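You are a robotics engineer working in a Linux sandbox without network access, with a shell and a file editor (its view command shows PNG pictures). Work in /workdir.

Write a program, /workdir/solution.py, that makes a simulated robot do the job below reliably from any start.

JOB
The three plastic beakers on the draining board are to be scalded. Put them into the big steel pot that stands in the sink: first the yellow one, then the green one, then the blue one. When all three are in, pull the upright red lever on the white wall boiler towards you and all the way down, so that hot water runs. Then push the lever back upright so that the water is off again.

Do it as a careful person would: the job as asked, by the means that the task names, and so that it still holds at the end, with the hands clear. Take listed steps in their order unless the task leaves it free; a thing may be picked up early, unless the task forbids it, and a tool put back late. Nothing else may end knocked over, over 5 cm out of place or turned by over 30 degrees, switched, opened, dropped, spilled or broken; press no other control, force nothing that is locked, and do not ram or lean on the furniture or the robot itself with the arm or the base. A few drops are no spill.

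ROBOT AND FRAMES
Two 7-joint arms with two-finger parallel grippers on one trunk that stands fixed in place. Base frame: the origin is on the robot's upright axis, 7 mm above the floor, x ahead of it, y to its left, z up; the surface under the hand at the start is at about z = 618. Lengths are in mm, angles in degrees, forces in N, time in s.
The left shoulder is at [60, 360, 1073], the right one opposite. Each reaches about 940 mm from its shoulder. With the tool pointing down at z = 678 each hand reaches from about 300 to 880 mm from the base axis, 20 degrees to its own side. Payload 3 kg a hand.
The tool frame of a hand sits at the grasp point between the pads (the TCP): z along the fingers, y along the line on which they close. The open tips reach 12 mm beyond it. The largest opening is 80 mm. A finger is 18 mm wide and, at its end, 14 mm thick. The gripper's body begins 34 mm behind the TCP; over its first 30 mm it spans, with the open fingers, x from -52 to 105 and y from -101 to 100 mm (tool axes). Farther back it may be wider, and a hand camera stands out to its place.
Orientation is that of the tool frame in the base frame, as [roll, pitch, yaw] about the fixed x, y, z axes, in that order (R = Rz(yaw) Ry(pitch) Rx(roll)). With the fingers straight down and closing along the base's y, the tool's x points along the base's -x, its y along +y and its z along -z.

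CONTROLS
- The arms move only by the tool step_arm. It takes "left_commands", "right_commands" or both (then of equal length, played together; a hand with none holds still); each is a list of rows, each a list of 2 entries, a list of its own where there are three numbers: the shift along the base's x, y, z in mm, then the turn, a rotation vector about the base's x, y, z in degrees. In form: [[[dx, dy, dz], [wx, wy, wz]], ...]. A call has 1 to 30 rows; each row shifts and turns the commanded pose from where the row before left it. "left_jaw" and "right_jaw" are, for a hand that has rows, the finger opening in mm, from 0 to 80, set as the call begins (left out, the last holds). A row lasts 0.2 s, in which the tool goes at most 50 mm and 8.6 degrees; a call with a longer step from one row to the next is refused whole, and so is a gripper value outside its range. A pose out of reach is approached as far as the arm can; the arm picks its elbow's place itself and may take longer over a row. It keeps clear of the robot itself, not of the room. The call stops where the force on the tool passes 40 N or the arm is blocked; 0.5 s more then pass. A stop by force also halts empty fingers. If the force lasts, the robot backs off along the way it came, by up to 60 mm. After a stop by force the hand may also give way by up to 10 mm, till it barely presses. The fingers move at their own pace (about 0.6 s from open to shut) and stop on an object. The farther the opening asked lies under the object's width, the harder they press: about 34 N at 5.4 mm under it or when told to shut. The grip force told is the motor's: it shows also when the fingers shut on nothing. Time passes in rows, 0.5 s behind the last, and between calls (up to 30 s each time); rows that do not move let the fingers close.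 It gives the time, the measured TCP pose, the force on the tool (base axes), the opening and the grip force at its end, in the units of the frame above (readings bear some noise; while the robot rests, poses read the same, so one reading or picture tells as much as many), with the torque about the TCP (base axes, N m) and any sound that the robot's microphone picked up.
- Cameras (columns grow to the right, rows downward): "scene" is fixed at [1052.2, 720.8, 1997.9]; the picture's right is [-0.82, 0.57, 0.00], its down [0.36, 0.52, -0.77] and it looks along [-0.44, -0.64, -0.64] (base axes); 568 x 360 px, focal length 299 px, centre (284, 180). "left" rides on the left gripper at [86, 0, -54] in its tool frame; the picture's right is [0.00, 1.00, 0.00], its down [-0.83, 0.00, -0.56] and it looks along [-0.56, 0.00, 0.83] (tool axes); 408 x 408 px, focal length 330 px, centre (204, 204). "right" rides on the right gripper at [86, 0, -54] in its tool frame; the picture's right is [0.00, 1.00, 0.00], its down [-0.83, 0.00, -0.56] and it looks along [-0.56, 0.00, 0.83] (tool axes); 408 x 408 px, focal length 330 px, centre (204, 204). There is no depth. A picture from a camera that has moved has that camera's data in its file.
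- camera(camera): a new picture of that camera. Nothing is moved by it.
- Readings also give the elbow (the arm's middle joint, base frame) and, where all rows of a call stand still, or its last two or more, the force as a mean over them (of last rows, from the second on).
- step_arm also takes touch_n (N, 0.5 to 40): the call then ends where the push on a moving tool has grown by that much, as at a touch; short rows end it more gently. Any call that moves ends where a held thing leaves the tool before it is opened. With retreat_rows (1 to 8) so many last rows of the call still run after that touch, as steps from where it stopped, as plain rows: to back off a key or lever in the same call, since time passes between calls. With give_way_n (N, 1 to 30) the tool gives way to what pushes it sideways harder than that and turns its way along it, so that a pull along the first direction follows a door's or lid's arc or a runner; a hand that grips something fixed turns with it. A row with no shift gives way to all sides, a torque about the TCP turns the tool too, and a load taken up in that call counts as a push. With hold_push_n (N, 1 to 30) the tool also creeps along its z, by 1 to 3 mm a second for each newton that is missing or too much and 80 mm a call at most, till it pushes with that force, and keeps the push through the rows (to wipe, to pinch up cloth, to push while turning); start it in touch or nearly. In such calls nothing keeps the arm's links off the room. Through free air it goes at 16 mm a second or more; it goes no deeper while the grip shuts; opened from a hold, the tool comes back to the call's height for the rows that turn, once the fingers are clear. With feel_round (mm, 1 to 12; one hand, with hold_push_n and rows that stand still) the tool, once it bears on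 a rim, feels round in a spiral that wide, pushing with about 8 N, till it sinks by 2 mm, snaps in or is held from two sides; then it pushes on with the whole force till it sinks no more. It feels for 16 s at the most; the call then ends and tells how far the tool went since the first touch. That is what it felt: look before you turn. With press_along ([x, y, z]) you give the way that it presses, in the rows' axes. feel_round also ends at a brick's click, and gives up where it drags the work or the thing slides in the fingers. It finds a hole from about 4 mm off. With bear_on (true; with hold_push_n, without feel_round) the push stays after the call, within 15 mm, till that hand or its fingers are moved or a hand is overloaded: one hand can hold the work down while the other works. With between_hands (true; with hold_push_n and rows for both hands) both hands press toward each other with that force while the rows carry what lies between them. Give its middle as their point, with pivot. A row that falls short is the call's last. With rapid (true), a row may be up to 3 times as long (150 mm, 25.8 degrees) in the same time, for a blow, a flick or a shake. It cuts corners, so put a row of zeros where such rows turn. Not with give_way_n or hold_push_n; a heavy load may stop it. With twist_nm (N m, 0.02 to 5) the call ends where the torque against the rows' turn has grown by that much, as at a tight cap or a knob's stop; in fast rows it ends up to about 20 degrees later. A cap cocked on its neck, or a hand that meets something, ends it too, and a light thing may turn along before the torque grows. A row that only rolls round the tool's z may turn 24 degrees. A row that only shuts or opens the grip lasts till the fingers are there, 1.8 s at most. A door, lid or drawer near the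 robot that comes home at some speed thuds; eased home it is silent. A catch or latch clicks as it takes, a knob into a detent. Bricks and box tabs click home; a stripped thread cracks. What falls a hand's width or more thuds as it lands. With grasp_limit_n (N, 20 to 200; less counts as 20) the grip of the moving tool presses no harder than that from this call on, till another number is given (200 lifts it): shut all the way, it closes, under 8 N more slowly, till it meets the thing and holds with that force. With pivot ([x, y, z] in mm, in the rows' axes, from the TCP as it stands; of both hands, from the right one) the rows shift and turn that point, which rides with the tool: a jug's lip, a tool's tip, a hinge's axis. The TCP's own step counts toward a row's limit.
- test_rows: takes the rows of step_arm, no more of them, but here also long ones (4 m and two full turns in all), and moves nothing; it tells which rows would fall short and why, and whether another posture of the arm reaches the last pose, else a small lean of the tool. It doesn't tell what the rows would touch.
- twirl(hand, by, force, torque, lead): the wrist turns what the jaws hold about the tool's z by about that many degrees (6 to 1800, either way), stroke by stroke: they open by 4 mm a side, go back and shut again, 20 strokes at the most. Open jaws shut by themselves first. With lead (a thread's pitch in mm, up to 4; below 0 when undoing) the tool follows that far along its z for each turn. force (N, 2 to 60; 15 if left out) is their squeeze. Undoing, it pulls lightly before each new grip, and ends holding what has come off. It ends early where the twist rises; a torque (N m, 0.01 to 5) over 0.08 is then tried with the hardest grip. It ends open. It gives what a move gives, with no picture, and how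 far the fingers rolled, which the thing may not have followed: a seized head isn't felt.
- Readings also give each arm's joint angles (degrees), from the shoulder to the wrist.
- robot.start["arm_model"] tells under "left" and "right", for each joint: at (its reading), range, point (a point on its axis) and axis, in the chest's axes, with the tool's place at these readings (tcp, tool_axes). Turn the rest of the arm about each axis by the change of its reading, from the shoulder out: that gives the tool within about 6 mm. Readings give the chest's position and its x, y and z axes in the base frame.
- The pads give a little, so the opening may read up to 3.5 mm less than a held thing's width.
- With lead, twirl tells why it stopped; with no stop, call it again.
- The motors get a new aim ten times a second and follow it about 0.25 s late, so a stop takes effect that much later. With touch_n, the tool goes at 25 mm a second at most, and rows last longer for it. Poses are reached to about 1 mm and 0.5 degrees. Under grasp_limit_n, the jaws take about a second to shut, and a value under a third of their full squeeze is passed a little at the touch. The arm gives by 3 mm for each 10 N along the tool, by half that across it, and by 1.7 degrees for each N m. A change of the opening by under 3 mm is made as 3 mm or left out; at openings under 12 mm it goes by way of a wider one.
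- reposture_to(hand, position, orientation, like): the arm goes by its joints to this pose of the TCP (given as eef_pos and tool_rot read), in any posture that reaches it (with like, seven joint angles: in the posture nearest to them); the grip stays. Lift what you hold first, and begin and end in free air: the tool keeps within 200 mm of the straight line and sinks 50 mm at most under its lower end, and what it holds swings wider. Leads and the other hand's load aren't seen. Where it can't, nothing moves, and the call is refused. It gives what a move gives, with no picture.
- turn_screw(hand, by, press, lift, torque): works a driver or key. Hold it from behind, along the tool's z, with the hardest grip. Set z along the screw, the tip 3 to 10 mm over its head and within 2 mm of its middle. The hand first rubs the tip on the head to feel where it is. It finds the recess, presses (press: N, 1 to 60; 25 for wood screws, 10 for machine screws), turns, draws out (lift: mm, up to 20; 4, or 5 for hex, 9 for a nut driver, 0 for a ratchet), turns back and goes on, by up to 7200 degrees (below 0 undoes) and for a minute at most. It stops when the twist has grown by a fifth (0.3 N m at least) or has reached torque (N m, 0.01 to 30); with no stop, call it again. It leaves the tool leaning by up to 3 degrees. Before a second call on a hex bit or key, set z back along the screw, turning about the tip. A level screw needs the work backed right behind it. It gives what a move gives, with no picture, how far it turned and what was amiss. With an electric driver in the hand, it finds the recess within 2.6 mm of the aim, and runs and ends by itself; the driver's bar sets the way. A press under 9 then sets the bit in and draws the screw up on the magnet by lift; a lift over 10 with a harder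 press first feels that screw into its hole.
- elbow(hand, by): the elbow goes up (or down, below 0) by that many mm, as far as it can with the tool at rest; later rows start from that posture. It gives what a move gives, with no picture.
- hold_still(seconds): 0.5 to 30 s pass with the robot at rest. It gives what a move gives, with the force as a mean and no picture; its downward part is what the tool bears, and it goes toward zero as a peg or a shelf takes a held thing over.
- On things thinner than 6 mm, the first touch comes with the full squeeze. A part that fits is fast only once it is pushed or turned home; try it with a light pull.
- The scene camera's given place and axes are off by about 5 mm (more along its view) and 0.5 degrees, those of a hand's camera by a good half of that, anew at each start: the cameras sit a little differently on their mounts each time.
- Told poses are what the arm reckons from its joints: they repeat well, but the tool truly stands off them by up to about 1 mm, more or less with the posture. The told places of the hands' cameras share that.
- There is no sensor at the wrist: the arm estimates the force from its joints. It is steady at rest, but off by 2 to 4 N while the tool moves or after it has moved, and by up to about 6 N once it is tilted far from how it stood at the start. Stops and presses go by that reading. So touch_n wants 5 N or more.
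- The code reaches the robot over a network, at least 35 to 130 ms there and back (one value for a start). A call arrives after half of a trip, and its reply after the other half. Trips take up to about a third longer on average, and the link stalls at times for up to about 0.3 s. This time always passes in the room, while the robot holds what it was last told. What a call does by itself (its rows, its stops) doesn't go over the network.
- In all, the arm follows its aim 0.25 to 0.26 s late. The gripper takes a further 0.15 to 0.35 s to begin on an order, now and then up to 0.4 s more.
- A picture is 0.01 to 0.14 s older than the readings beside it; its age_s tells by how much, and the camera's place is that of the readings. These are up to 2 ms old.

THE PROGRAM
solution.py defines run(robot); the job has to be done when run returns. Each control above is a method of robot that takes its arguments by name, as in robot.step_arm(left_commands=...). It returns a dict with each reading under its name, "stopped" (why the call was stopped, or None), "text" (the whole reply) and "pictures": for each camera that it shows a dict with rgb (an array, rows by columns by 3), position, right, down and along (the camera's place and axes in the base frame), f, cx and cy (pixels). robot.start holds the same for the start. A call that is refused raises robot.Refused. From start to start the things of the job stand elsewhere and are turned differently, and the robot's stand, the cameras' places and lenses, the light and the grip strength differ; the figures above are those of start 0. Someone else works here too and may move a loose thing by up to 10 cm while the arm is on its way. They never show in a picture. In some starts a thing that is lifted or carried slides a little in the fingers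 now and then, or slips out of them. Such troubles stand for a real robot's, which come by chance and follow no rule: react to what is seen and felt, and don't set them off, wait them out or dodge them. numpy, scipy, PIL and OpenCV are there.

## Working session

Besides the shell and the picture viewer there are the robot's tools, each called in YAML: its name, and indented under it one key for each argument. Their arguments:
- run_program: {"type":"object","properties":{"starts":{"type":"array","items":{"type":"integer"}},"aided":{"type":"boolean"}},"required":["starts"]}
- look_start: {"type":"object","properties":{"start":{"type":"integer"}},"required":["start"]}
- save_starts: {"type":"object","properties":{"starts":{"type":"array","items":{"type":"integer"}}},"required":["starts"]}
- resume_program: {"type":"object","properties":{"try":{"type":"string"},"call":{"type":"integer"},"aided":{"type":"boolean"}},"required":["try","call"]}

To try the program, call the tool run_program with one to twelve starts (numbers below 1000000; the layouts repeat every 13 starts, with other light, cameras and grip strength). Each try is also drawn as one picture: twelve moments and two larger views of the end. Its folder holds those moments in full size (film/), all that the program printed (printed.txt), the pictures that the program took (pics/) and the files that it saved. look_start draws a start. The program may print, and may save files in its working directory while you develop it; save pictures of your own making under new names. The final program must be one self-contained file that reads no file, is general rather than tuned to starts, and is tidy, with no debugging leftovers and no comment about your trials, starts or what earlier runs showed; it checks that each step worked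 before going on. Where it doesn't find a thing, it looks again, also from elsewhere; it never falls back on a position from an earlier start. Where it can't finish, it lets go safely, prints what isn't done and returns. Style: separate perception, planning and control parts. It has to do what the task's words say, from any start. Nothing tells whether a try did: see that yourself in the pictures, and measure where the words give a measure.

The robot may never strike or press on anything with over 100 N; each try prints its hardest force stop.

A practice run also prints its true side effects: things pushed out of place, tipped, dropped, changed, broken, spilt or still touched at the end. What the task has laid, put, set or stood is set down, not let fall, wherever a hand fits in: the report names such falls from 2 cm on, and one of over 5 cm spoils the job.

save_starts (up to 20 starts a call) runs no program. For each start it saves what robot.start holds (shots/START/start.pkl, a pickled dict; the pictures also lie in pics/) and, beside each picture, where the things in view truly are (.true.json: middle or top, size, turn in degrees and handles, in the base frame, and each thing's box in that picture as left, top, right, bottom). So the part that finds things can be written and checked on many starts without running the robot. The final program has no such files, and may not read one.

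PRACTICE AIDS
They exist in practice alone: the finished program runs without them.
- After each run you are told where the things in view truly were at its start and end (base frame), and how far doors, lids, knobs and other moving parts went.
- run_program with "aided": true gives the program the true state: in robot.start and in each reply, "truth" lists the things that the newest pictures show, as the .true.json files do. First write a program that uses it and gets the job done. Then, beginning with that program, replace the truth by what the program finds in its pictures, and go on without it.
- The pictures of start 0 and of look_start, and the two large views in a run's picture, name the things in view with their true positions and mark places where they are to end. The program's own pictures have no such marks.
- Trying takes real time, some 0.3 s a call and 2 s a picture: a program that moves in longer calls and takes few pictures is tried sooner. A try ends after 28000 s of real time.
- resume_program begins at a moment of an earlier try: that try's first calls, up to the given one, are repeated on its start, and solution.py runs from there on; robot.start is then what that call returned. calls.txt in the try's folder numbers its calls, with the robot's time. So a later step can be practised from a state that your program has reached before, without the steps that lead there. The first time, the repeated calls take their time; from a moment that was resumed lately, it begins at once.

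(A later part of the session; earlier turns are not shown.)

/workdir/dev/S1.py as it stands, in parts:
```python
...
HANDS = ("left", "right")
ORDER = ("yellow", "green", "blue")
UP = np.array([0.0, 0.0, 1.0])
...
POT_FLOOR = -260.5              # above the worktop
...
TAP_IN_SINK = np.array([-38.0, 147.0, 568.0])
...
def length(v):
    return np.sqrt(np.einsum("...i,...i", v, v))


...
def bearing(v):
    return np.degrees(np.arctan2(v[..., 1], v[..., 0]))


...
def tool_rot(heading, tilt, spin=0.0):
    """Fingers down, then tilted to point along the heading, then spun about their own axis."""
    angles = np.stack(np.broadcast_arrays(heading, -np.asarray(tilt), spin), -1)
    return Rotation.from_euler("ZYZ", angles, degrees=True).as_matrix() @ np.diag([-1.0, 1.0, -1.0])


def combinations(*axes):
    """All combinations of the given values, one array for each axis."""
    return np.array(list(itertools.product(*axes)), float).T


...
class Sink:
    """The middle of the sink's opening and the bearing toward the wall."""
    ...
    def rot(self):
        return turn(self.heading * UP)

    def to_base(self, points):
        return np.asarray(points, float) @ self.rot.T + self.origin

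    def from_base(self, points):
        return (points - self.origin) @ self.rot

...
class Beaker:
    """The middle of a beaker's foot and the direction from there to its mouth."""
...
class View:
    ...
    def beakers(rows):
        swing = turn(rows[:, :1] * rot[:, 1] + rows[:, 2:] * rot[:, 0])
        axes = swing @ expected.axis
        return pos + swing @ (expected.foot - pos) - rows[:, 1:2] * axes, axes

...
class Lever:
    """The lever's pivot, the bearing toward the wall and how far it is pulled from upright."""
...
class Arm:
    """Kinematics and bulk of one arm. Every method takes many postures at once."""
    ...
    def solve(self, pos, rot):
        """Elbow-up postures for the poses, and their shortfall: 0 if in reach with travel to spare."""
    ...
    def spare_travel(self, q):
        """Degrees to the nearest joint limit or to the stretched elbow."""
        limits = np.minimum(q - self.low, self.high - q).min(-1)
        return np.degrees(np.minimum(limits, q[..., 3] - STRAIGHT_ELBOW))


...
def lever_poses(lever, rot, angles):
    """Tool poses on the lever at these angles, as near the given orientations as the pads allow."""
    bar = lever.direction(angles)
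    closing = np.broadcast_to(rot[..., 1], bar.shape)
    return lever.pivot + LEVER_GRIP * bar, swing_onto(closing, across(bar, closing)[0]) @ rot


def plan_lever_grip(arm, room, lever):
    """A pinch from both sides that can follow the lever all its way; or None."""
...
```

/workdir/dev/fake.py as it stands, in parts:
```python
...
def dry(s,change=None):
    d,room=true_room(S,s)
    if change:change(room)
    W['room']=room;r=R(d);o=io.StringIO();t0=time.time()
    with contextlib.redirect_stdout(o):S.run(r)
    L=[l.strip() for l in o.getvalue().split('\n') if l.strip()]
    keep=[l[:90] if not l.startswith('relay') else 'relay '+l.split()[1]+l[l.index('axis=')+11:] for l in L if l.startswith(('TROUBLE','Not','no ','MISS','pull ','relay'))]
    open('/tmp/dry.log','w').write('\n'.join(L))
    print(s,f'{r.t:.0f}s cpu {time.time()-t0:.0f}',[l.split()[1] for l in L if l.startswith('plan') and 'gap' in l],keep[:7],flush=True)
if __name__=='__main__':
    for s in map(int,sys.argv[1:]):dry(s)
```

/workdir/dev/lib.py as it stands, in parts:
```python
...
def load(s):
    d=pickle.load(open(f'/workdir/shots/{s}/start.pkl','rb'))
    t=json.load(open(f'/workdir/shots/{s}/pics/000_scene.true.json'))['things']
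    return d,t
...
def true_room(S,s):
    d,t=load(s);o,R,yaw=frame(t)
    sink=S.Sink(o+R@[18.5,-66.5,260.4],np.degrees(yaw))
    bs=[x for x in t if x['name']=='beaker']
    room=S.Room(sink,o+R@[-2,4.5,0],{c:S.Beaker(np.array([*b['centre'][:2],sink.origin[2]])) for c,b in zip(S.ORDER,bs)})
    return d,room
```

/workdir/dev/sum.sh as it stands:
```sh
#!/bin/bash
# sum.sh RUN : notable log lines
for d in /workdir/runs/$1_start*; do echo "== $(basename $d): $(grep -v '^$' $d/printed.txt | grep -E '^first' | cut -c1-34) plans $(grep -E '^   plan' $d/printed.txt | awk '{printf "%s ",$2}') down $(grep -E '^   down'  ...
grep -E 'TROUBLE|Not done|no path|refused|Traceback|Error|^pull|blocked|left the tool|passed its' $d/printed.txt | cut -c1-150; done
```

run_program:
  starts: [27,82,26,101,102,103]

```text
start 27: the program ran to its end; ended at 330 s after 156 calls; force stops 0; side effects: none; picture: runs/033_start27/film.png
truly, at the start (base frame, mm): beaker middle [608.0, 324.0, 940.0], turned 49.0 degrees; stock pot top [893.0, 340.0, 629.0], turned 49.0 degrees; beaker middle [501.0, 391.0, 940.0], turned 49.0 degrees; beaker middle [231.0, 739.0, 940.0], turned -134.0 degrees; boiler tap middle [819.0, 378.0, 1481.0], turned to 0.0 degrees (shut 0.0, open 60.0); boiler power key middle [920.0, 398.0, 1452.0], slid to -0.0 (shut 0.0, open 2.0); paper scrap middle [559.0, 460.0, 902.0], its own corners [[620.0, 499.0, 904.0], [580.0, 523.0, 909.0], [509.0, 418.0, 901.0], [544.0, 417.0, 890.0]], 48% lying open; pot sink mixer spout middle [965.0, 505.0, 1264.0], turned to -18.0 degrees (shut -80.0, open 80.0)
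truly, at the end (base frame, mm): beaker middle [903.0, 346.0, 680.0], turned -8.0 degrees; beaker middle [855.0, 269.0, 678.0], turned 81.0 degrees; beaker middle [817.0, 375.0, 677.0], turned -25.0 degrees; boiler tap middle [819.0, 378.0, 1481.0], turned to 0.0 degrees (shut 0.0, open 60.0); torn paper towel middle [373.0, 572.0, 897.0], its own corners [[422.0, 389.0, 898.0], [562.0, 545.0, 891.0], [326.0, 752.0, 917.0], [185.0, 598.0, 892.0]], 100% lying open; paper scrap middle [574.0, 468.0, 900.0], its own corners [[635.0, 491.0, 890.0], [572.0, 521.0, 911.0], [517.0, 439.0, 906.0], [540.0, 433.0, 890.0]], 27% lying open
truly, parts that move: boiler tap turns from 0 (shut) to 60 (open) degrees: 0 at the start, 0 to 60 on the way, 0 at the end; boiler power key slides from 0 (shut) to 2 (open) mm: -0 at the start, -0 to -0 on the way, -0 at the end; pot sink mixer spout turns from -80 (shut) to 80 (open) degrees: -18 at the start, -18 to -18 on the way, -18 at the end; pot sink hot tap turns from 0 (shut) to 120 (open) degrees: 0 at the start, 0 to 0 on the way, 0 at the end; carton flap turns from 0 (shut) to 170 (open) degrees: 4 at the start, 4 to 4 on the way, 4 at the end; pot sink cold tap turns from 0 (shut) to 120 (open) degrees: 0 at the start, 0 to 0 on the way, 0 at the end; carton flap turns from 0 (shut) to 170 (open) degrees: 12 at the start, 12 to 12 on the way, 12 at the end; carton flap turns from 0 (shut) to 170 (open) degrees: 16 at the start, 16 to 16 on the way, 16 at the end

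start 82: the program ran to its end; ended at 346 s after 157 calls; force stops 0; side effects: beaker was let fall 3 cm into its place; picture: runs/033_start82/film.png
truly, at the start (base frame, mm): beaker middle [642.0, 247.0, 953.0], turned 43.0 degrees; stock pot top [926.0, 235.0, 642.0], turned 43.0 degrees; beaker middle [541.0, 324.0, 953.0], turned 43.0 degrees; beaker middle [314.0, 687.0, 953.0], turned -126.0 degrees; boiler tap middle [857.0, 280.0, 1494.0], turned to 0.0 degrees (shut 0.0, open 60.0); paper scrap middle [606.0, 387.0, 915.0], its own corners [[670.0, 420.0, 917.0], [633.0, 447.0, 921.0], [552.0, 350.0, 914.0], [587.0, 346.0, 903.0]], 48% lying open; boiler power key middle [959.0, 290.0, 1464.0], slid to -0.0 (shut 0.0, open 2.0); pot sink mixer spout middle [1015.0, 392.0, 1277.0], turned to -18.0 degrees (shut -80.0, open 80.0); torn paper towel middle [432.0, 516.0, 910.0], its own corners [[463.0, 330.0, 910.0], [617.0, 471.0, 904.0], [402.0, 699.0, 931.0], [247.0, 560.0, 905.0]], 100% lying open
truly, at the end (base frame, mm): beaker middle [884.0, 158.0, 692.0], turned -53.0 degrees; beaker middle [831.0, 236.0, 689.0], turned 13.0 degrees; beaker middle [912.0, 256.0, 692.0], turned -32.0 degrees; boiler tap middle [857.0, 280.0, 1494.0], turned to -0.0 degrees (shut 0.0, open 60.0); torn paper towel middle [432.0, 516.0, 910.0], its own corners [[463.0, 330.0, 910.0], [617.0, 471.0, 904.0], [402.0, 699.0, 931.0], [247.0, 560.0, 905.0]], 100% lying open; wiper paper roll middle [506.0, 744.0, 1005.0], turned 43.0 degrees
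truly, parts that move: boiler tap turns from 0 (shut) to 60 (open) degrees: 0 at the start, 0 to 60 on the way, -0 at the end; boiler power key slides from 0 (shut) to 2 (open) mm: -0 at the start, -0 to -0 on the way, -0 at the end; pot sink mixer spout turns from -80 (shut) to 80 (open) degrees: -18 at the start, -18 to -18 on the way, -18 at the end; pot sink hot tap turns from 0 (shut) to 120 (open) degrees: 0 at the start, 0 to 0 on the way, 0 at the end; carton flap turns from 0 (shut) to 170 (open) degrees: 4 at the start, 4 to 4 on the way, 4 at the end; pot sink cold tap turns from 0 (shut) to 120 (open) degrees: 0 at the start, 0 to 0 on the way, 0 at the end; carton flap turns from 0 (shut) to 170 (open) degrees: 12 at the start, 12 to 12 on the way, 12 at the end; carton flap turns from 0 (shut) to 170 (open) degrees: 16 at the start, 16 to 16 on the way, 16 at the end

start 26: the program ran to its end; ended at 303 s after 146 calls; force stops 0; side effects: none; picture: runs/033_start26/film.png
truly, at the start (base frame, mm): beaker middle [587.0, 421.0, 949.0], turned 44.0 degrees; stock pot top [872.0, 414.0, 639.0], turned 44.0 degrees; beaker middle [486.0, 496.0, 950.0], turned 44.0 degrees; beaker middle [193.0, 809.0, 949.0], turned -28.0 degrees; boiler tap middle [802.0, 458.0, 1491.0], turned to 0.0 degrees (shut 0.0, open 60.0); paper scrap middle [550.0, 561.0, 912.0], its own corners [[614.0, 594.0, 914.0], [576.0, 621.0, 918.0], [496.0, 523.0, 910.0], [531.0, 519.0, 900.0]], 48% lying open
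truly, at the end (base frame, mm): beaker middle [919.0, 425.0, 690.0], turned 8.0 degrees; beaker middle [842.0, 464.0, 687.0], turned -5.0 degrees; beaker middle [856.0, 361.0, 689.0], turned -74.0 degrees; boiler tap middle [802.0, 458.0, 1491.0], turned to 0.0 degrees (shut 0.0, open 60.0); paper scrap middle [565.0, 566.0, 909.0], its own corners [[626.0, 555.0, 907.0], [592.0, 623.0, 907.0], [504.0, 535.0, 917.0], [535.0, 532.0, 900.0]], 40% lying open; torn paper towel middle [374.0, 687.0, 906.0], its own corners [[407.0, 501.0, 907.0], [559.0, 645.0, 901.0], [341.0, 870.0, 928.0], [188.0, 729.0, 902.0]], 100% lying open
truly, parts that move: boiler tap turns from 0 (shut) to 60 (open) degrees: 0 at the start, 0 to 60 on the way, 0 at the end; pot sink cold tap turns from 0 (shut) to 120 (open) degrees: 0 at the start, 0 to 0 on the way, 0 at the end; boiler power key slides from 0 (shut) to 2 (open) mm: -0 at the start, -0 to -0 on the way, -0 at the end; pot sink mixer spout turns from -80 (shut) to 80 (open) degrees: -18 at the start, -18 to -18 on the way, -18 at the end; boiler stop valve turns from 0 (shut) to 90 (open) degrees: 90 at the start, 90 to 90 on the way, 90 at the end

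start 101: the program ran to its end; ended at 347 s after 168 calls; force stops 0; side effects: none; picture: runs/033_start101/film.png
truly, at the start (base frame, mm): beaker middle [639.0, -151.0, 944.0], turned 5.0 degrees; stock pot top [855.0, -338.0, 633.0], turned 5.0 degrees; beaker middle [609.0, -28.0, 944.0], turned 4.0 degrees; beaker middle [673.0, 417.0, 944.0], turned -5.0 degrees; boiler tap middle [829.0, -260.0, 1486.0], turned to 0.0 degrees (shut 0.0, open 60.0); boiler power key middle [914.0, -316.0, 1456.0], slid to -0.0 (shut 0.0, open 2.0); wiper paper roll middle [845.0, 322.0, 996.0], turned 5.0 degrees; torn paper towel middle [644.0, 190.0, 901.0], its own corners [[552.0, 26.0, 902.0], [761.0, 40.0, 895.0], [736.0, 352.0, 922.0], [528.0, 340.0, 896.0]], 100% lying open
truly, at the end (base frame, mm): beaker middle [865.0, -273.0, 681.0], turned 3.0 degrees; stock pot top [855.0, -338.0, 633.0], turned 5.0 degrees; beaker middle [919.0, -365.0, 685.0], turned -44.0 degrees; beaker middle [831.0, -370.0, 684.0], turned -37.0 degrees; boiler tap middle [829.0, -260.0, 1486.0], turned to 0.0 degrees (shut 0.0, open 60.0)
truly, parts that move: boiler tap turns from 0 (shut) to 60 (open) degrees: 0 at the start, 0 to 60 on the way, 0 at the end; boiler power key slides from 0 (shut) to 2 (open) mm: -0 at the start, -0 to -0 on the way, -0 at the end; pot sink hot tap turns from 0 (shut) to 120 (open) degrees: 0 at the start, 0 to 0 on the way, 0 at the end; pot sink mixer spout turns from -80 (shut) to 80 (open) degrees: -18 at the start, -18 to -18 on the way, -18 at the end; pot sink cold tap turns from 0 (shut) to 120 (open) degrees: 0 at the start, 0 to 0 on the way, 0 at the end; carton flap turns from 0 (shut) to 170 (open)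 degrees: 4 at the start, 4 to 4 on the way, 4 at the end; carton flap turns from 0 (shut) to 170 (open) degrees: 4 at the start, 4 to 4 on the way, 4 at the end; carton flap turns from 0 (shut) to 170 (open) degrees: 12 at the start, 12 to 12 on the way, 12 at the end

start 102: the program ran to its end; ended at 342 s after 166 calls; force stops 0; side effects: none; picture: runs/033_start102/film.png
truly, at the start (base frame, mm): beaker middle [594.0, -258.0, 936.0], turned -5.0 degrees; stock pot top [775.0, -479.0, 625.0], turned -5.0 degrees; beaker middle [586.0, -132.0, 936.0], turned -5.0 degrees; beaker middle [709.0, 301.0, 936.0], turned 15.0 degrees; boiler tap middle [762.0, -397.0, 1477.0], turned to 0.0 degrees (shut 0.0, open 60.0); boiler power key middle [837.0, -467.0, 1447.0], slid to -0.0 (shut 0.0, open 2.0); pot sink mixer spout middle [951.0, -441.0, 1260.0], turned to -18.0 degrees (shut -80.0, open 80.0)
truly, at the end (base frame, mm): beaker middle [726.0, -441.0, 673.0], turned 1.0 degrees; stock pot top [775.0, -479.0, 625.0], turned -5.0 degrees; beaker middle [809.0, -443.0, 674.0], turned -59.0 degrees; beaker middle [752.0, -523.0, 676.0], turned -45.0 degrees; boiler tap middle [762.0, -397.0, 1477.0], turned to 0.0 degrees (shut 0.0, open 60.0); microwave start key middle [279.0, 768.0, 1574.0], slid to -0.0 (shut 0.0, open 2.0)
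truly, parts that move: boiler tap turns from 0 (shut) to 60 (open) degrees: 0 at the start, 0 to 60 on the way, 0 at the end; boiler power key slides from 0 (shut) to 2 (open) mm: -0 at the start, -0 to -0 on the way, -0 at the end; pot sink mixer spout turns from -80 (shut) to 80 (open) degrees: -18 at the start, -18 to -18 on the way, -18 at the end; pot sink hot tap turns from 0 (shut) to 120 (open) degrees: 0 at the start, 0 to 0 on the way, 0 at the end; pot sink cold tap turns from 0 (shut) to 120 (open) degrees: 0 at the start, 0 to 0 on the way, 0 at the end; carton flap turns from 0 (shut) to 170 (open) degrees: 4 at the start, 4 to 28 on the way, 4 at the end; carton flap turns from 0 (shut) to 170 (open) degrees: 4 at the start, 4 to 4 on the way, 4 at the end; carton flap turns from 0 (shut) to 170 (open) degrees: 12 at the start, 12 to 12 on the way, 12 at the end

start 103: the program ran to its end; ended at 341 s after 169 calls; force stops 0; side effects: none; picture: runs/033_start103/film.png
truly, at the start (base frame, mm): beaker middle [577.0, -96.0, 945.0], turned 2.0 degrees; stock pot top [783.0, -292.0, 634.0], turned 2.0 degrees; beaker middle [552.0, 29.0, 945.0], turned 2.0 degrees; beaker middle [527.0, 470.0, 945.0], turned 163.0 degrees; boiler tap middle [761.0, -212.0, 1487.0], turned to 0.0 degrees (shut 0.0, open 60.0); boiler power key middle [844.0, -272.0, 1457.0], slid to -0.0 (shut 0.0, open 2.0); wiper paper roll middle [803.0, 368.0, 997.0], turned 2.0 degrees; pot sink mixer spout middle [953.0, -232.0, 1270.0], turned to -18.0 degrees (shut -80.0, open 80.0); torn paper towel middle [597.0, 245.0, 902.0], its own corners [[497.0, 85.0, 903.0], [706.0, 90.0, 896.0], [695.0, 403.0, 923.0], [487.0, 401.0, 897.0]], 100%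 lying open
truly, at the end (base frame, mm): beaker middle [732.0, -328.0, 685.0], turned 38.0 degrees; stock pot top [783.0, -292.0, 634.0], turned 2.0 degrees; beaker middle [758.0, -240.0, 682.0], turned -37.0 degrees; beaker middle [834.0, -278.0, 684.0], turned 73.0 degrees; boiler tap middle [761.0, -212.0, 1487.0], turned to 0.0 degrees (shut 0.0, open 60.0)
truly, parts that move: boiler tap turns from 0 (shut) to 60 (open) degrees: 0 at the start, 0 to 60 on the way, 0 at the end; boiler power key slides from 0 (shut) to 2 (open) mm: -0 at the start, -0 to -0 on the way, -0 at the end; pot sink mixer spout turns from -80 (shut) to 80 (open) degrees: -18 at the start, -18 to -18 on the way, -18 at the end; pot sink hot tap turns from 0 (shut) to 120 (open) degrees: 0 at the start, 0 to 0 on the way, 0 at the end; pot sink cold tap turns from 0 (shut) to 120 (open) degrees: 0 at the start, 0 to 0 on the way, 0 at the end; carton flap turns from 0 (shut) to 170 (open) degrees: 12 at the start, 12 to 12 on the way, 12 at the end; boiler stop valve turns from 0 (shut) to 90 (open) degrees: 90 at the start, 90 to 90 on the way, 90 at the end
```

```bash
cd /workdir && dev/sum.sh 033; grep -E "plan|down|stop|hold|in pot|pull" runs/033_start82/printed.txt | cut -c1-180; grep -h "lever" runs/033_start*/printed.txt | grep -v -E "54.0|lever 6.0" | cut -c1-150
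```

```text
== 033_start101: first right [ 850.8 -331.   636.4] plans 0.7 1.0 0.1  down -4.5 -1.3 -3. -1.4 
== 033_start102: first right [ 770.9 -472.6  629.8] plans 0.4 0.2 0.1  down 0.5 -4.6 -4.1 0.2 
== 033_start103: first right [ 777.8 -284.1  635.4] plans 0.4 0.2 0.1  down 6.1 -1.3 0.8 0.9 
== 033_start26: first left [871.1 415.2 627.2] Sin plans 0.8 0.7 0.3  down -5.5 -4. -1. 
== 033_start27: first left [882.  344.4 629.7] Sin plans 0.7 0.6 0.2  down 0.2 -0.3 -1.2 
pull 28 1.87 [  0.   0. -57.]
== 033_start82: first left [919.6 236.  642.1] Sin plans 15.9 10.1 3.5  down 7. -2.9 -4.5 
pull 32 1.64 [  0.   0. -57.]
   stop: stopped in row 24 (left hand): the arm was blocked; the commanded pose [878.6 200.4 757.7] [-2.9  0.1  0.9] 5.8
plan 73.7 [-11.5  34.6 172.6  -2.8  -9.1  16.8   1.   -7.2]
pull 32 1.64 [  0.   0. -57.]
   in pot {}
   pulled [-45.4 -19.7  -0.5] [ 0.9  3.1 -1.3]
   in pot {}
plan 16.5 [-42.6 -51.2 175.1  -5.8   1.9   7.8  -1.   -8.6]
   hold [ 0.2 -1.   6.9] [-0.7  0.3 -0.1] 5.8
   plan 15.9 [ -7.3 -62.2 182.5  -8.1  -6.3  11.5  -1.    0.9] gap [4.9] [   9.7   76.1    0.2   47.5   14.6   40.8 -177.2]
   stop: stopped in row 24 (left hand): the arm was blocked; the commanded pose [878.6 200.4 757.7] [-2.9  0.1  0.9] 5.8
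   down [ 0.3 -0.3  7. ] [-2.9  0.1  0.9] 5.8
   in pot {'yellow': (array([ -8. , -59.8,  -0.6]), True)}
plan 7.3 [-63.3  19.2 181.   -6.    7.4  -1.7   1.   -7.6]
   hold [-0.3  1.4  2.2] [ 0.  -0.7  0.1] 4.9
   plan 10.1 [-63.7  17.3 182.4  -6.4   6.   -0.9   1.  -10.2] gap [2.7] [  10.4   81.3    0.    34.4    0.6   62.8 -167.3]
   down [-0.2  0.3 -2.9] [-1.9 -0.2  1.7] 4.9
   in pot {'yellow': (array([ -9. , -59.7,  -0.8]), True), 'green': (array([-62.4,  19. ,  -0.8]), True)}
plan 3.9 [ 20.9  36.6 148.2  -4.2  -6.5  11.3   1.   -4.9]
   hold [0.9 0.6 3.8] [-0.7 -0.2 -0. ] 2.9
   plan 3.5 [ 16.6  35.1 150.1  -4.8  -7.2  10.6   1.   -5.9] gap [8.5] [   8.5   81.5    0.1   36.3    1.    48.8 -201.6]
   down [ 0.5  0.2 -4.5] [-2.5  0.1  1.5] 2.9
   in pot {'yellow': (array([ -8.3, -60.5,  -0.8]), True), 'green': (array([-62.1,  18.7,  -0.8]), True), 'blue': (array([19.9, 38.1, -0.8]), True)}
   in pot {'yellow': (array([ -8.2, -61. ,  -1. ]), True), 'green': (array([-62.8,  18.7,  -1. ]), True), 'blue': (array([19.7, 37.7, -1. ]), True)}
lever Lever(pivot=array([ 829.5, -259.4, 1463. ]), heading=4.447888219591379, angle=0.5565288526865747)
   lever 72.0 62.65 [13.9  3.6 15.7] 18.0 []
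   lever -6.0 -0.19 [-21.2   1.8  -7.7] 18.0 []
lever Lever(pivot=array([ 829.4, -259.3, 1462.9]), heading=4.447888219591379, angle=0.8023489229582274)
lever Lever(pivot=array([ 762.6, -398.1, 1454.1]), heading=-5.686985612934352, angle=0.09752822432299675)
   lever 70.5 61.41 [17.5  0.2 19.1] 17.8 []
   lever -9.0 -0.79 [-23.4   0.2  -0.1] 17.8 []
lever Lever(pivot=array([ 762.2, -398. , 1454.1]), heading=-5.686985612934352, angle=0.16120175619881377)
lever Lever(pivot=array([ 761.7, -212. , 1462.9]), heading=1.9653824470890087, angle=0.8840998075051263)
   lever 69.0 61.17 [15.4 -2.7 14.9] 18.0 []
   lever -9.0 -0.27 [-24.3  -8.   -6.4] 18.0 []
lever Lever(pivot=array([ 761.7, -212. , 1462.6]), heading=1.9653824470890087, angle=0.5636196172073494)
lever Lever(pivot=array([ 802.7,  457. , 1466.2]), heading=44.581183723891336, angle=-0.8295989529562181)
   lever 67.5 60.25 [15.8  8.  11.4] 17.9 []
   lever -10.5 -1.79 [-20.7  -4.3  -5.3] 17.9 []
lever Lever(pivot=array([ 803. ,  456.9, 1466. ]), heading=44.581183723891336, angle=-0.2513182929685856)
lever Lever(pivot=array([ 818.5,  379. , 1456.6]), heading=49.26442634501826, angle=0.22055002451643163)
   lever 67.5 61.48 [15.4 -2.7 15.2] 17.8 []
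   lever -9.0 -0.39 [-14.  -14.6   0.9] 18.0 []
lever Lever(pivot=array([ 819.3,  379.4, 1457.2]), heading=49.26442634501826, angle=-0.48255834734415276)
lever Lever(pivot=array([ 857.8,  279.7, 1472.1]), heading=43.23736429528726, angle=-0.7300262451330437)
   lever 73.5 62.97 [11.3 -2.2 18.6] 18.2 []
   lever -4.5 -0.3 [-19.5  -0.2  -7.8] 19.3 []
lever Lever(pivot=array([ 857.7,  279.9, 1472.3]), heading=43.23736429528726, angle=-0.6303991034265619)
```

```bash
cd /workdir && cat > dev/b3.py <<'E'
import sys;sys.path.insert(0,'/workdir/dev')
from lib import *;import S1 as S;from S1 import *
import collections
G=collections.defaultdict(list)
for s in range(93):
    try:d,room=true_room(S,s)
    except Exception as e: continue
    b=room.sink.from_base(np.zeros(3));G[(s%13,round(room.sink.heading/3),round(b[0]/30))].append((s,b,room))
for k,v in sorted(G.items(),key=lambda kv:kv[1][0][2].sink.heading):
    s,b,room=v[0]
    sh=[np.array([60,y,1073]) for y in (360,-360)]
    print([x[0] for x in v],b[:2].round(),round(room.sink.heading),'pot',[int(length((room.pot-x)[:2])) for x in sh],{c[0]:[int(length((bb.foot-x)[:2])) for x in sh] for c,bb in room.beakers.items()}, room.sink.from_base(room.beakers['blue'].foot)[:2].round() if 'blue' in room.beakers else '')
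E
python dev/b3.py
```

```text
[11, 37] [-784.  372.] -50 pot [1156, 463] {'y': [889, 263], 'g': [823, 309], 'b': [886, 720]} [-156.  837.]
[51] [-842.  485.] -43 pot [1249, 565] {'y': [975, 334], 'g': [896, 340], 'b': [795, 648]} [-250.  837.]
[14] [-813.  213.] -41 pot [1083, 517] {'y': [826, 424], 'g': [776, 504], 'b': [902, 923]} [-155.  827.]
[8, 21, 34, 47, 60, 73, 86] [-789.  503.] -40 pot [1212, 527] {'y': [934, 291], 'g': [850, 298], 'b': [801, 653]} [-175.  830.]
[15, 67, 80] [-918.  447.] -39 pot [1280, 638] {'y': [1008, 432], 'g': [934, 448], 'b': [852, 730]} [-245.  816.]
[24, 50, 63, 76, 89] [-834.  472.] -5 pot [1097, 722] {'y': [816, 543], 'g': [720, 573], 'b': [651, 926]} [-156.  837.]
[3] [-778.   38.] -4 pot [797, 774] {'y': [543, 752], 'g': [508, 842], 'b': [723, 1266]} [-169.  837.]
[16, 29, 42, 55, 68, 81] [-879.  439.] -4 pot [1103, 771] {'y': [823, 602], 'g': [732, 633], 'b': [679, 978]} [-168.  838.]
[9, 22, 35, 48, 61, 74, 87] [-835.  351.] -3 pot [1007, 736] {'y': [729, 601], 'g': [642, 651], 'b': [617, 1006]} [-190.  828.]
[5, 18, 31, 44, 57, 70, 83] [-850.  442.] -3 pot [1079, 748] {'y': [799, 579], 'g': [705, 613], 'b': [652, 951]} [-160.  817.]
[4, 17, 30, 43, 56, 69] [-805.  380.] -2 pot [994, 714] {'y': [715, 572], 'g': [622, 619], 'b': [604, 981]} [-156.  815.]
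[7, 20, 33, 46, 59, 72, 85] [-817.  428.] -1 pot [1033, 729] {'y': [753, 567], 'g': [657, 606], 'b': [590, 958]} [-176.  837.]
[0, 13, 39, 65, 78, 91] [-833.  426.] -1 pot [1043, 746] {'y': [762, 585], 'g': [667, 622], 'b': [548, 926]} [-231.  823.]
[84] [-889.  398.] 0 pot [1061, 809] {'y': [782, 653], 'g': [694, 689], 'b': [687, 1038]} [-144.  820.]
[6, 19, 32, 45, 58, 71] [-789.  199.] 0 pot [859, 745] {'y': [587, 668], 'g': [516, 741], 'b': [640, 1142]} [-144.  820.]
[12, 25, 38, 64, 77, 90] [-792.  384.] 2 pot [969, 724] {'y': [689, 580], 'g': [592, 627], 'b': [479, 952]} [-249.  837.]
[1, 40, 79] [-813.  314.] 4 pot [927, 765] {'y': [648, 642], 'g': [562, 697], 'b': [595, 1074]} [-155.  827.]
[10, 36, 62, 75] [-844.  470.] 4 pot [1053, 792] {'y': [772, 615], 'g': [672, 641], 'b': [615, 989]} [-141.  833.]
[23, 49, 88] [-894.  470.] 4 pot [1088, 842] {'y': [807, 664], 'g': [711, 686], 'b': [665, 1024]} [-140.  833.]
[2, 28, 41, 54] [-868.  446.] 6 pot [1043, 826] {'y': [763, 656], 'g': [666, 683], 'b': [524, 947]} [-246.  815.]
[82] [-855.  529.] 43 pot [870, 1048] {'y': [592, 840], 'g': [482, 836], 'b': [414, 1077]} [-156.  815.]
[26, 52] [-933.  377.] 44 pot [809, 1119] {'y': [530, 942], 'g': [447, 956], 'b': [468, 1176]} [-231.  823.]
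[27, 53, 66, 92] [-863.  513.] 49 pot [828, 1085] {'y': [549, 876], 'g': [442, 870], 'b': [415, 1112]} [-155.  827.]
```

```bash
cd /workdir && cat > dev/syn.py <<'E'
import sys;sys.path.insert(0,'/workdir/dev')
from fake import *
def make(seed,move=False):
    rng=np.random.default_rng(seed)
    while True:
        h=[0,-45,45][seed%3]+rng.uniform(-6,6);b=np.array([rng.uniform(-940,-770),rng.uniform(0,600),0])
        sink=Sink(np.zeros(3),h);sink=Sink(-sink.rot@b+[0,0,rng.uniform(885,903)],h)
        pot=sink.to_base([-20,72,POT_FLOOR]);bs={c:Beaker(sink.to_base([*p,0])) for c,p in zip(ORDER,[(-218,270),(-238,394),(rng.uniform(-250,-140),rng.uniform(815,838))])}
        sh=np.array([[60,y,1073] for y in (360,-360)])
        near=lambda p:length((p-sh)[:,:2]).min()
        if near(pot)<875 and all(near(x.foot)<915 for x in bs.values()) and sink.from_base(sh)[:,0].max()<-490:break
    def change(room):
        room.sink,room.pot,room.beakers=sink,pot,bs
    print(seed,b[:2].round(),round(h),'pot',int(near(pot)),'blue',int(near(bs['blue'].foot)),end=' | ')
    return change
if __name__=='__main__':
    for s in map(int,sys.argv[1:]):
        try:dry(0,make(s))
        except Exception as e:print('CRASH',repr(e))
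E
sed -i "s/'TROUBLE','Not','no ','MISS','pull ','relay'/'TROUBLE','Not','no p','MISS','pull '/; s/keep\[:7\]/[k[:60] for k in dict.fromkeys(keep)][:4]/" dev/fake.py
export OMP_NUM_THREADS=1 OPENBLAS_NUM_THREADS=1; (python dev/syn.py $(seq 0 2 47) > /tmp/a.txt & python dev/syn.py $(seq 1 2 47) > /tmp/b.txt; wait); cat /tmp/a.txt /tmp/b.txt | sort -n | cut -c1-250
```

```text
0 [-894.   25.] 2 pot 861 blue 803 | 0 348s cpu 21 ['2.2', '1.4', '0.8'] ['pull 0 0.2 [  0.   0. -57.]']
1 [-870.  330.] -41 pot 569 blue 842 | 0 298s cpu 17 ['0.4', '0.3', '0.2'] []
2 [-889.  489.] 42 pot 868 blue 435 | 0 343s cpu 32 ['9.0', '3.7', '0.9'] ['pull 28 1.45 [  0.   0. -57.]']
3 [-900.  481.] -5 pot 790 blue 631 | 0 339s cpu 17 ['0.5', '0.3', '0.2'] []
4 [-853.  586.] -40 pot 621 blue 618 | 0 298s cpu 17 ['0.4', '0.2', '0.1'] []
5 [-803.  309.] 49 pot 638 blue 406 | 0 314s cpu 16 ['0.4', '0.2', '0.1'] []
6 [-882.  221.] 0 pot 831 blue 721 | 0 305s cpu 18 ['2.8', '1.5', '0.7'] ['Not done, as the red lever is out of reach: turning the wate']
7 [-787.  465.] -43 pot 506 blue 652 | 0 307s cpu 17 ['0.4', '0.2', '0.1'] []
8 [-877.   64.] 44 pot 599 blue 649 | 0 305s cpu 16 ['0.4', '0.3', '0.1'] []
9 [-891.  362.] 4 pot 842 blue 643 | 0 317s cpu 22 ['0.8', '0.5', '0.3'] ['pull 0 0.22 [  0.   0. -57.]', 'Not done, as the red lever is out of reach: turning the wate']
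10 [-905.  497.] -40 pot 636 blue 709 | 0 301s cpu 16 ['0.4', '0.3', '0.1'] []
11 [-855.  361.] 41 pot 763 blue 418 | 0 312s cpu 16 ['0.4', '0.3', '0.1'] []
12 [-779.  114.] -3 pot 749 blue 628 | 0 366s cpu 17 ['0.4', '0.3', '0.2'] []
13 [-795.  487.] -41 pot 526 blue 645 | 0 302s cpu 17 ['0.5', '0.3', '0.1'] []
14 [-879.  422.] 49 pot 769 blue 443 | 0 311s cpu 16 ['0.4', '0.3', '0.1'] []
15 [-801.  207.] 2 pot 770 blue 596 | 0 372s cpu 17 ['0.5', '0.3', '0.1'] []
16 [-795.   27.] -41 pot 569 blue 899 | 0 330s cpu 19 ['0.4', '0.3', '0.2'] []
17 [-913.  335.] 49 pot 736 blue 479 | 0 297s cpu 15 ['0.4', '0.2', '0.1'] []
18 [-818.  168.] -1 pot 776 blue 690 | 0 373s cpu 18 ['0.5', '0.3', '0.1'] []
19 [-836.  428.] -46 pot 536 blue 688 | 0 313s cpu 17 ['0.4', '0.2', '0.1'] []
20 [-862.   73.] 42 pot 599 blue 636 | 0 310s cpu 17 ['0.4', '0.2', '0.1'] []
21 [-837.  426.] 3 pot 778 blue 578 | 0 363s cpu 17 ['0.5', '0.3', '0.1'] []
22 [-870.  509.] -43 pot 600 blue 684 | 0 315s cpu 18 ['0.4', '0.3', '0.1'] ['no path right [  10.2   40.1    0.    62.4    3.7   89.  -14']
23 [-831.   77.] 47 pot 545 blue 656 | 0 322s cpu 18 ['0.4', '0.2', '0.1'] []
24 [-871.  345.] -2 pot 782 blue 647 | 0 365s cpu 19 ['0.6', '0.2', '0.1'] []
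25 [-870.  226.] -48 pot 545 blue 889 | 0 328s cpu 21 ['0.4', '0.3', '0.1'] []
26 [-900.   41.] 45 pot 611 blue 725 | 0 307s cpu 18 ['0.4', '0.2', '0.1'] []
27 [-887.   73.] 2 pot 868 blue 777 | 0 341s cpu 30 ['3.2', '2.3', '0.9'] ['pull 0 0.42 [  0.   0. -57.]', 'MISS left [3.8] [[ 26.5  47.7 -30.3  26.9  -2.   17.8  25.6]', 'MISS left [4.1] [[ 26.6  48.4 -31.5  26.   -0.3  18.2  25.2]', 'MISS left [4.2
28 [-790.  459.] -41 pot 512 blue 652 | 0 301s cpu 19 ['0.4', '0.3', '0.2'] []
29 [-854.  312.] 40 pot 735 blue 432 | 0 307s cpu 17 ['0.4', '0.3', '0.1'] []
30 [-867.   55.] -3 pot 852 blue 783 | 0 310s cpu 46 ['1.1', '0.8'] ['pull 0 0.11 [  0.   0. -57.]', 'TROUBLE the blue beaker is out of reach', 'Not done, as the blue beaker is out of reach: putting the bl']
31 [-928.  404.] -40 pot 637 blue 803 | 0 295s cpu 18 ['0.4', '0.3', '0.1'] []
32 [-843.  226.] 41 pot 665 blue 541 | 0 316s cpu 18 ['0.4', '0.3', '0.1'] []
33 [-843.  545.] -1 pot 767 blue 607 | 0 332s cpu 18 ['0.5', '0.3', '0.1'] []
34 [-787.  313.] -40 pot 487 blue 833 | 0 309s cpu 19 ['0.4', '0.2', '0.1'] []
35 [-786.  486.] 44 pot 785 blue 350 | 0 308s cpu 17 ['0.5', '0.3', '0.1'] []
36 [-872.  536.] -4 pot 776 blue 665 | 0 332s cpu 18 ['0.5', '0.3', '0.1'] []
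37 [-918.  425.] -48 pot 610 blue 718 | 0 298s cpu 18 ['0.4', '0.2', '0.1'] []
38 [-898.  432.] 45 pot 816 blue 484 | 0 295s cpu 17 ['1.2', '0.8', '0.4'] []
39 [-848.   82.] 0 pot 844 blue 718 | 0 463s cpu 26 ['0.9', '0.6', '0.3'] ['pull 0 0.11 [  0.   0. -57.]']
40 [-822.  565.] -42 pot 580 blue 614 | 0 325s cpu 18 ['0.4', '0.3', '0.1'] []
41 [-809.   76.] 50 pot 509 blue 657 | 0 308s cpu 19 ['0.4', '0.2', '0.1'] []
42 [-865.  515.] 3 pot 810 blue 546 | 0 333s cpu 18 ['0.9', '0.5', '0.3'] []
43 [-893.  253.] -48 pot 566 blue 865 | 0 332s cpu 20 ['0.4', '0.3', '0.1'] []
44 [-896.  243.] 40 pot 722 blue 524 | 0 305s cpu 16 ['0.4', '0.3', '0.1'] []
45 [-850.  458.] 1 pot 776 blue 590 | 0 347s cpu 18 ['0.4', '0.3', '0.1'] []
46 [-808.  307.] -43 pot 497 blue 824 | 0 306s cpu 18 ['0.4', '0.2', '0.1'] []
47 [-812.  279.] 48 pot 630 blue 500 | 0 319s cpu 18 ['0.4', '0.3', '0.1'] []
```

```bash
cd /workdir && cat > dev/b4.py <<'E'
import sys;sys.path.insert(0,'/workdir/dev')
from syn import *
d,room=true_room(S,0)
for s in (6,9):
    make(s)(room);print()
    lever=Lever(room.sink.to_base(TAP_IN_SINK),room.sink.heading,0.)
    for h in HANDS:
        arm=Arm(d,h);g=lever.pivot+56*UP;print(h,length(g-arm.shoulder),length(lever.pivot+24*UP-arm.shoulder),bearing(g-arm.shoulder)-lever.heading)
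        sw,ti,sp=combinations(np.arange(-32,33,8),np.arange(57,140,5.),[0,180])
        for ang in (0,-5):
            pos,rot=lever_poses(lever,tool_rot(lever.heading+sw,ti,sp),np.full(len(ti),ang))
            q,short=arm.solve(pos,rot);o=np.argsort(short-0.001*arm.spare_travel(q))[:4]
            print('  ',ang,[(sw[i],ti[i],sp[i],round(short[i],1),round(np.degrees(q[i,3]))) for i in o])
    print(np.degrees(arm.low),np.degrees(arm.high))
E
python dev/b4.py
```

```text
6 [-882.  221.] 0 pot 831 blue 721 | 
left 997.0409421585366 983.2460628278279 -29.05650243448256
   0 [(-16.0, 122.0, 180.0, 93.2, 59), (-16.0, 122.0, 0.0, 104.9, 42), (-32.0, 92.0, 0.0, 105.7, 29), (-32.0, 92.0, 180.0, 105.9, 29)]
   -5 [(-24.0, 122.0, 180.0, 85.2, 42), (-32.0, 97.0, 0.0, 110.7, 29), (-32.0, 97.0, 180.0, 110.8, 29), (-16.0, 127.0, 0.0, 113.7, 32)]
right 946.9711135920019 932.4357724281704 19.988367795434026
   0 [(16.0, 92.0, 0.0, 33.0, 29), (24.0, 92.0, 0.0, 33.0, 29), (16.0, 92.0, 180.0, 33.1, 29), (24.0, 92.0, 180.0, 33.1, 29)]
   -5 [(8.0, 117.0, 180.0, 43.6, 42), (8.0, 117.0, 0.0, 43.6, 42), (24.0, 92.0, 0.0, 44.5, 29), (24.0, 92.0, 180.0, 44.5, 29)]
[-164.  -99. -164.    6. -164.  -33. -209.] [164.  99. 164. 174. 164. 179. 119.]
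9 [-891.  362.] 4 pot 842 blue 643 | 
left 1054.8123169482526 1041.5598421224856 -36.621801207672455
   0 [(-32.0, 122.0, 180.0, 148.3, 29), (-32.0, 122.0, 0.0, 148.3, 29), (-24.0, 122.0, 180.0, 157.0, 39), (-24.0, 127.0, 0.0, 168.5, 36)]
   -5 [(-32.0, 122.0, 180.0, 153.8, 29), (-24.0, 122.0, 0.0, 160.0, 29), (-24.0, 122.0, 180.0, 160.3, 29), (-32.0, 127.0, 180.0, 170.7, 29)]
right 948.3903328536618 933.6284615342205 10.265727997267888
   0 [(0.0, 117.0, 0.0, 33.3, 29), (0.0, 117.0, 180.0, 34.4, 29), (24.0, 117.0, 180.0, 37.6, 29), (8.0, 87.0, 0.0, 41.7, 29)]
   -5 [(16.0, 117.0, 0.0, 31.3, 29), (8.0, 92.0, 0.0, 45.4, 29), (8.0, 92.0, 180.0, 45.5, 29), (8.0, 97.0, 0.0, 46.6, 29)]
[-164.  -99. -164.    6. -164.  -33. -209.] [164.  99. 164. 174. 164. 179. 119.]
```

```bash
cd /workdir && cat > dev/b4.py <<'E'
import sys;sys.path.insert(0,'/workdir/dev')
from syn import *
d,room=true_room(S,23);print([x for x in load(23)[1] if x['name'] in('boiler tap','stock pot')])
arm=Arm(d,'right');P=arm.points;print(length(P[3]-P[1]),length(P[5]-P[3]),length(arm.tcp-P[5]))
for s in (23,2,84,15):
  d,room=true_room(S,s)
  for dx in range(0,60,3):
    r=replace(room,sink=Sink(room.sink.origin+[dx,0,0],room.sink.heading))
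    lever=Lever(r.sink.to_base(TAP_IN_SINK),r.sink.heading,0.)
    g=plan_lever_grip(arm,r,lever)
    print((round(length(lever.pivot+56*UP-arm.shoulder)),g and round(g.cost,1)),end='')
    if not g:break
  print()
E
python dev/b4.py
```

```text
[{'name': 'stock pot', 'top': [904.0, -334.0, 626.0], 'size': [190.0, 190.0], 'yaw': 5.0}, {'name': 'boiler tap', 'centre': [879.0, -256.0, 1479.0], 'handles': [[879.0, -256.0, 1507.0]], 'moves': 'turns', 'axis': [0.08, -1.0, 0.0], 'pivot': [879.0, -256.0, 1455.0], 'now': 0.0, 'shut_open': [0.0, 60.0], 'box': [320, 129, 332, 156]}]
326.61466592913433 392.75820806190666 224.9431261452549
(934, 1.0)(936, 1.4)(939, None)
(924, 0.5)(927, 0.7)(929, 0.8)(932, 0.9)(934, 1.1)(937, 1.6)(940, None)
(913, 0.3)(916, 0.3)(918, 0.4)(921, 0.4)(923, 0.5)(926, 0.6)(929, 0.7)(931, 0.9)(934, 1.2)(936, 1.8)(939, None)
(757, 0.1)(758, 0.1)(760, 0.1)(762, 0.1)(764, 0.1)(765, 0.1)(767, 0.1)(769, 0.1)(771, 0.1)(772, 0.1)(774, 0.1)(776, 0.1)(778, 0.1)(780, 0.1)(782, 0.1)(783, 0.1)(785, 0.1)(787, 0.1)(789, 0.1)(791, 0.1)
```

```bash
cd /workdir && python dev/syn.py 30 >/dev/null; grep -v -E "^(pot|in pot|again|elbow)" /tmp/dry.log | cut -c1-170 | head -40; python dev/syn.py 27 >/dev/null; grep -v -E "^(pot|in pot|again|elbow)" /tmp/dry.log | cut -c1-150 | grep -B3 -A2 MISS | head -30
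```

```text
first right [846.7 -30.2 635.2] Sink(origin=array([ 862.7, -103.2,  895.7]), heading=-3.1704143422496065) {'yellow': array([659.9, 178.4, 895.7]), 'green': array([646.8, 
survey [846.7 -30.2 635.2] Sink(origin=array([ 862.7, -103.2,  895.7]), heading=-3.1704143422496065)
found yellow [659.9 178.4 945.9] True
plan 8.7 [43.6  5.8 60.   8.  -5.5  9.   1.  23.4]
pull 0 0.11 [  0.   0. -57.]
pulled [-46.1 -19.3  -0. ] [0. 0. 0.]
plan 1.2 [ 51.8   4.9  75.5   0.9  -4.  -14.2   1.   17.6]
paper 1.0 0.0
lifted right 4.0 [0. 0. 0.] [ 39.6  39.    0.2  69.2  16.7  62.3 -76.8]
hold [ 0. -0.  0.] [0. 0. 0.] 4.0
plan 1.1 [ 52.2   4.8  74.9   1.4  -3.9 -14.7   1.   15.7] gap [14.9] [ 21.7  79.8   0.3  45.3  17.7  37.8 -66.1]
down [ 0.  0. -5.] [0. 0. 0.] 4.0
found green [646.8 303.3 945.9] True
plan 0.8 [ -24.5   44.4 -158.8    4.     0.6   -1.1    1.    -7.6]
paper 1.0 1.0
paper 1.0 1.0
unhooked True 4.0
relay left Beaker(foot=array([-0. , 24.3, 91.7]), axis=array([ 0. ,  0.1, -1. ])) [-235.  331.    0.]
lifted left 4.0 [0. 0. 0.] [  9.9   9.8  -0.2 110.5  -5.1  60.6  12.2]
hold [ 0. -0.  0.] [-0. -0.  0.] 4.0
down [ 0. -0. -6.] [0. 0. 0.] 4.0
lifted right 4.0 [0. 0. 0.] [  45.3   56.    -0.1   38.7   -3.7   77.3 -124.2]
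hold [0. 0. 0.] [ 0. -0. -0.] 4.0
plan 0.8 [ -24.6   45.1 -159.5    4.1    0.8   -1.2    1.    -7.3] gap [14.6] [  22.3   77.     0.2   47.4   11.    47.5 -184.8]
down [ 0.  0. -5.] [0. 0. 0.] 4.0
found blue [745.2 739.5 945.9] True
plan 0.4 [ -14.8  -48.  -143.6    1.2    2.4   -4.    -1.     1.1]
paper 1.0 0.0
TROUBLE the blue beaker is out of reach
found blue [745.2 739.5 945.9] True
plan 0.4 [ -14.8  -48.  -143.6    1.2    2.4   -4.    -1.     1.1]
TROUBLE the blue beaker is out of reach
found blue [745.2 739.5 945.9] True
plan 0.4 [ -14.8  -48.  -143.6    1.2    2.4   -4.    -1.     1.1]
TROUBLE the blue beaker is out of reach
found blue [745.2 739.5 945.9] True
plan 0.4 [ -14.8  -48.  -143.6    1.2    2.4   -4.    -1.     1.1]
TROUBLE the blue beaker is out of reach
found blue [745.2 739.5 945.9] True
plan 0.4 [ -14.8  -48.  -143.6    1.2    2.4   -4.    -1.     1.1]
lever 54.0 54.0 [0. 0. 0.] 18.0 []
lever 79.5 79.5 [0. 0. 0.] 18.0 []
lever 6.0 6.0 [0. 0. 0.] 18.0 []
MISS left [3.8] [[ 26.5  47.7 -30.3  26.9  -2.   17.8  25.6]]
MISS left [4.1] [[ 26.6  48.4 -31.5  26.   -0.3  18.2  25.2]]
MISS left [4.2] [[ 26.1  49.1 -31.4  24.5   0.2  18.8  25.1]]
MISS left [7.6] [[ 26.2  49.  -31.6  24.7   0.1  18.8  25.2]]
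MISS left [7.4] [[ 26.4  48.7 -31.7  25.4   0.1  18.4  25.3]]
MISS left [7.8] [[ 26.4  48.7 -31.7  25.3   0.1  18.4  25.3]]
MISS left [7.5] [[ 26.9  48.  -31.9  26.9  -0.1  17.7  25.5]]
MISS left [5.3] [[ 23.6  52.6 -30.7  17.5   1.2  22.   25.2]]
MISS left [4.9] [[ 31.9  41.4 -34.1  40.8  -2.1  11.4  26.4]]
MISS left [5.5] [[ 30.4  43.4 -33.5  36.7  -1.5  13.2  26.2]]
MISS left [5.9] [[ 22.5  54.1 -30.3  14.5   1.6  23.3  25.3]]
MISS left [5.4] [[ 34.7  37.9 -35.5  48.4  -3.2   7.9  27.1]]
MISS left [6.5] [[ 22.9  53.6 -30.4  15.6   1.5  22.8  25.5]]
MISS left [7.2] [[ 30.3  43.6 -33.5  36.5  -1.5  13.3  26.5]]
MISS left [6.3] [[ 19.2  58.9 -29.3   6.    2.8  27.8  25.4]]
MISS left [6.6] [[ 35.2  37.3 -35.9  49.9  -3.6   7.2  27.7]]
MISS left [7.4] [[ 21.5  55.5 -29.9  11.7   1.9  24.6  25.6]]
lever -19.5 -13.72 [0. 0. 0.] 18.0 []
MISS left [7.1] [[ 20.2  57.7 -29.8   7.3   2.3  26.6  25.8]]
MISS left [7.2] [[ 19.6  58.1 -29.3   6.4   2.7  27.   25.4]]
MISS left [102.6] [[ 19.   59.6 -29.9   6.    1.6  30.1  26.6]]
MISS left [126.9] [[ 17.1  62.3 -29.5   6.    2.   33.7  26.7]]
MISS left [179.5] [[ 15.9  64.1 -29.3   6.    2.3  36.3  26.8]]
MISS left [212.7] [[ 15.2  65.1 -29.1   6.    2.4  38.1  26.9]]
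MISS left [226.] [[ 15.   65.4 -29.1   6.    2.5  38.9  26.9]]
MISS left [226.] [[ 15.   65.4 -29.1   6.    2.5  38.9  26.9]]
MISS left [226.] [[ 15.   65.4 -29.1   6.    2.5  38.9  26.9]]
```

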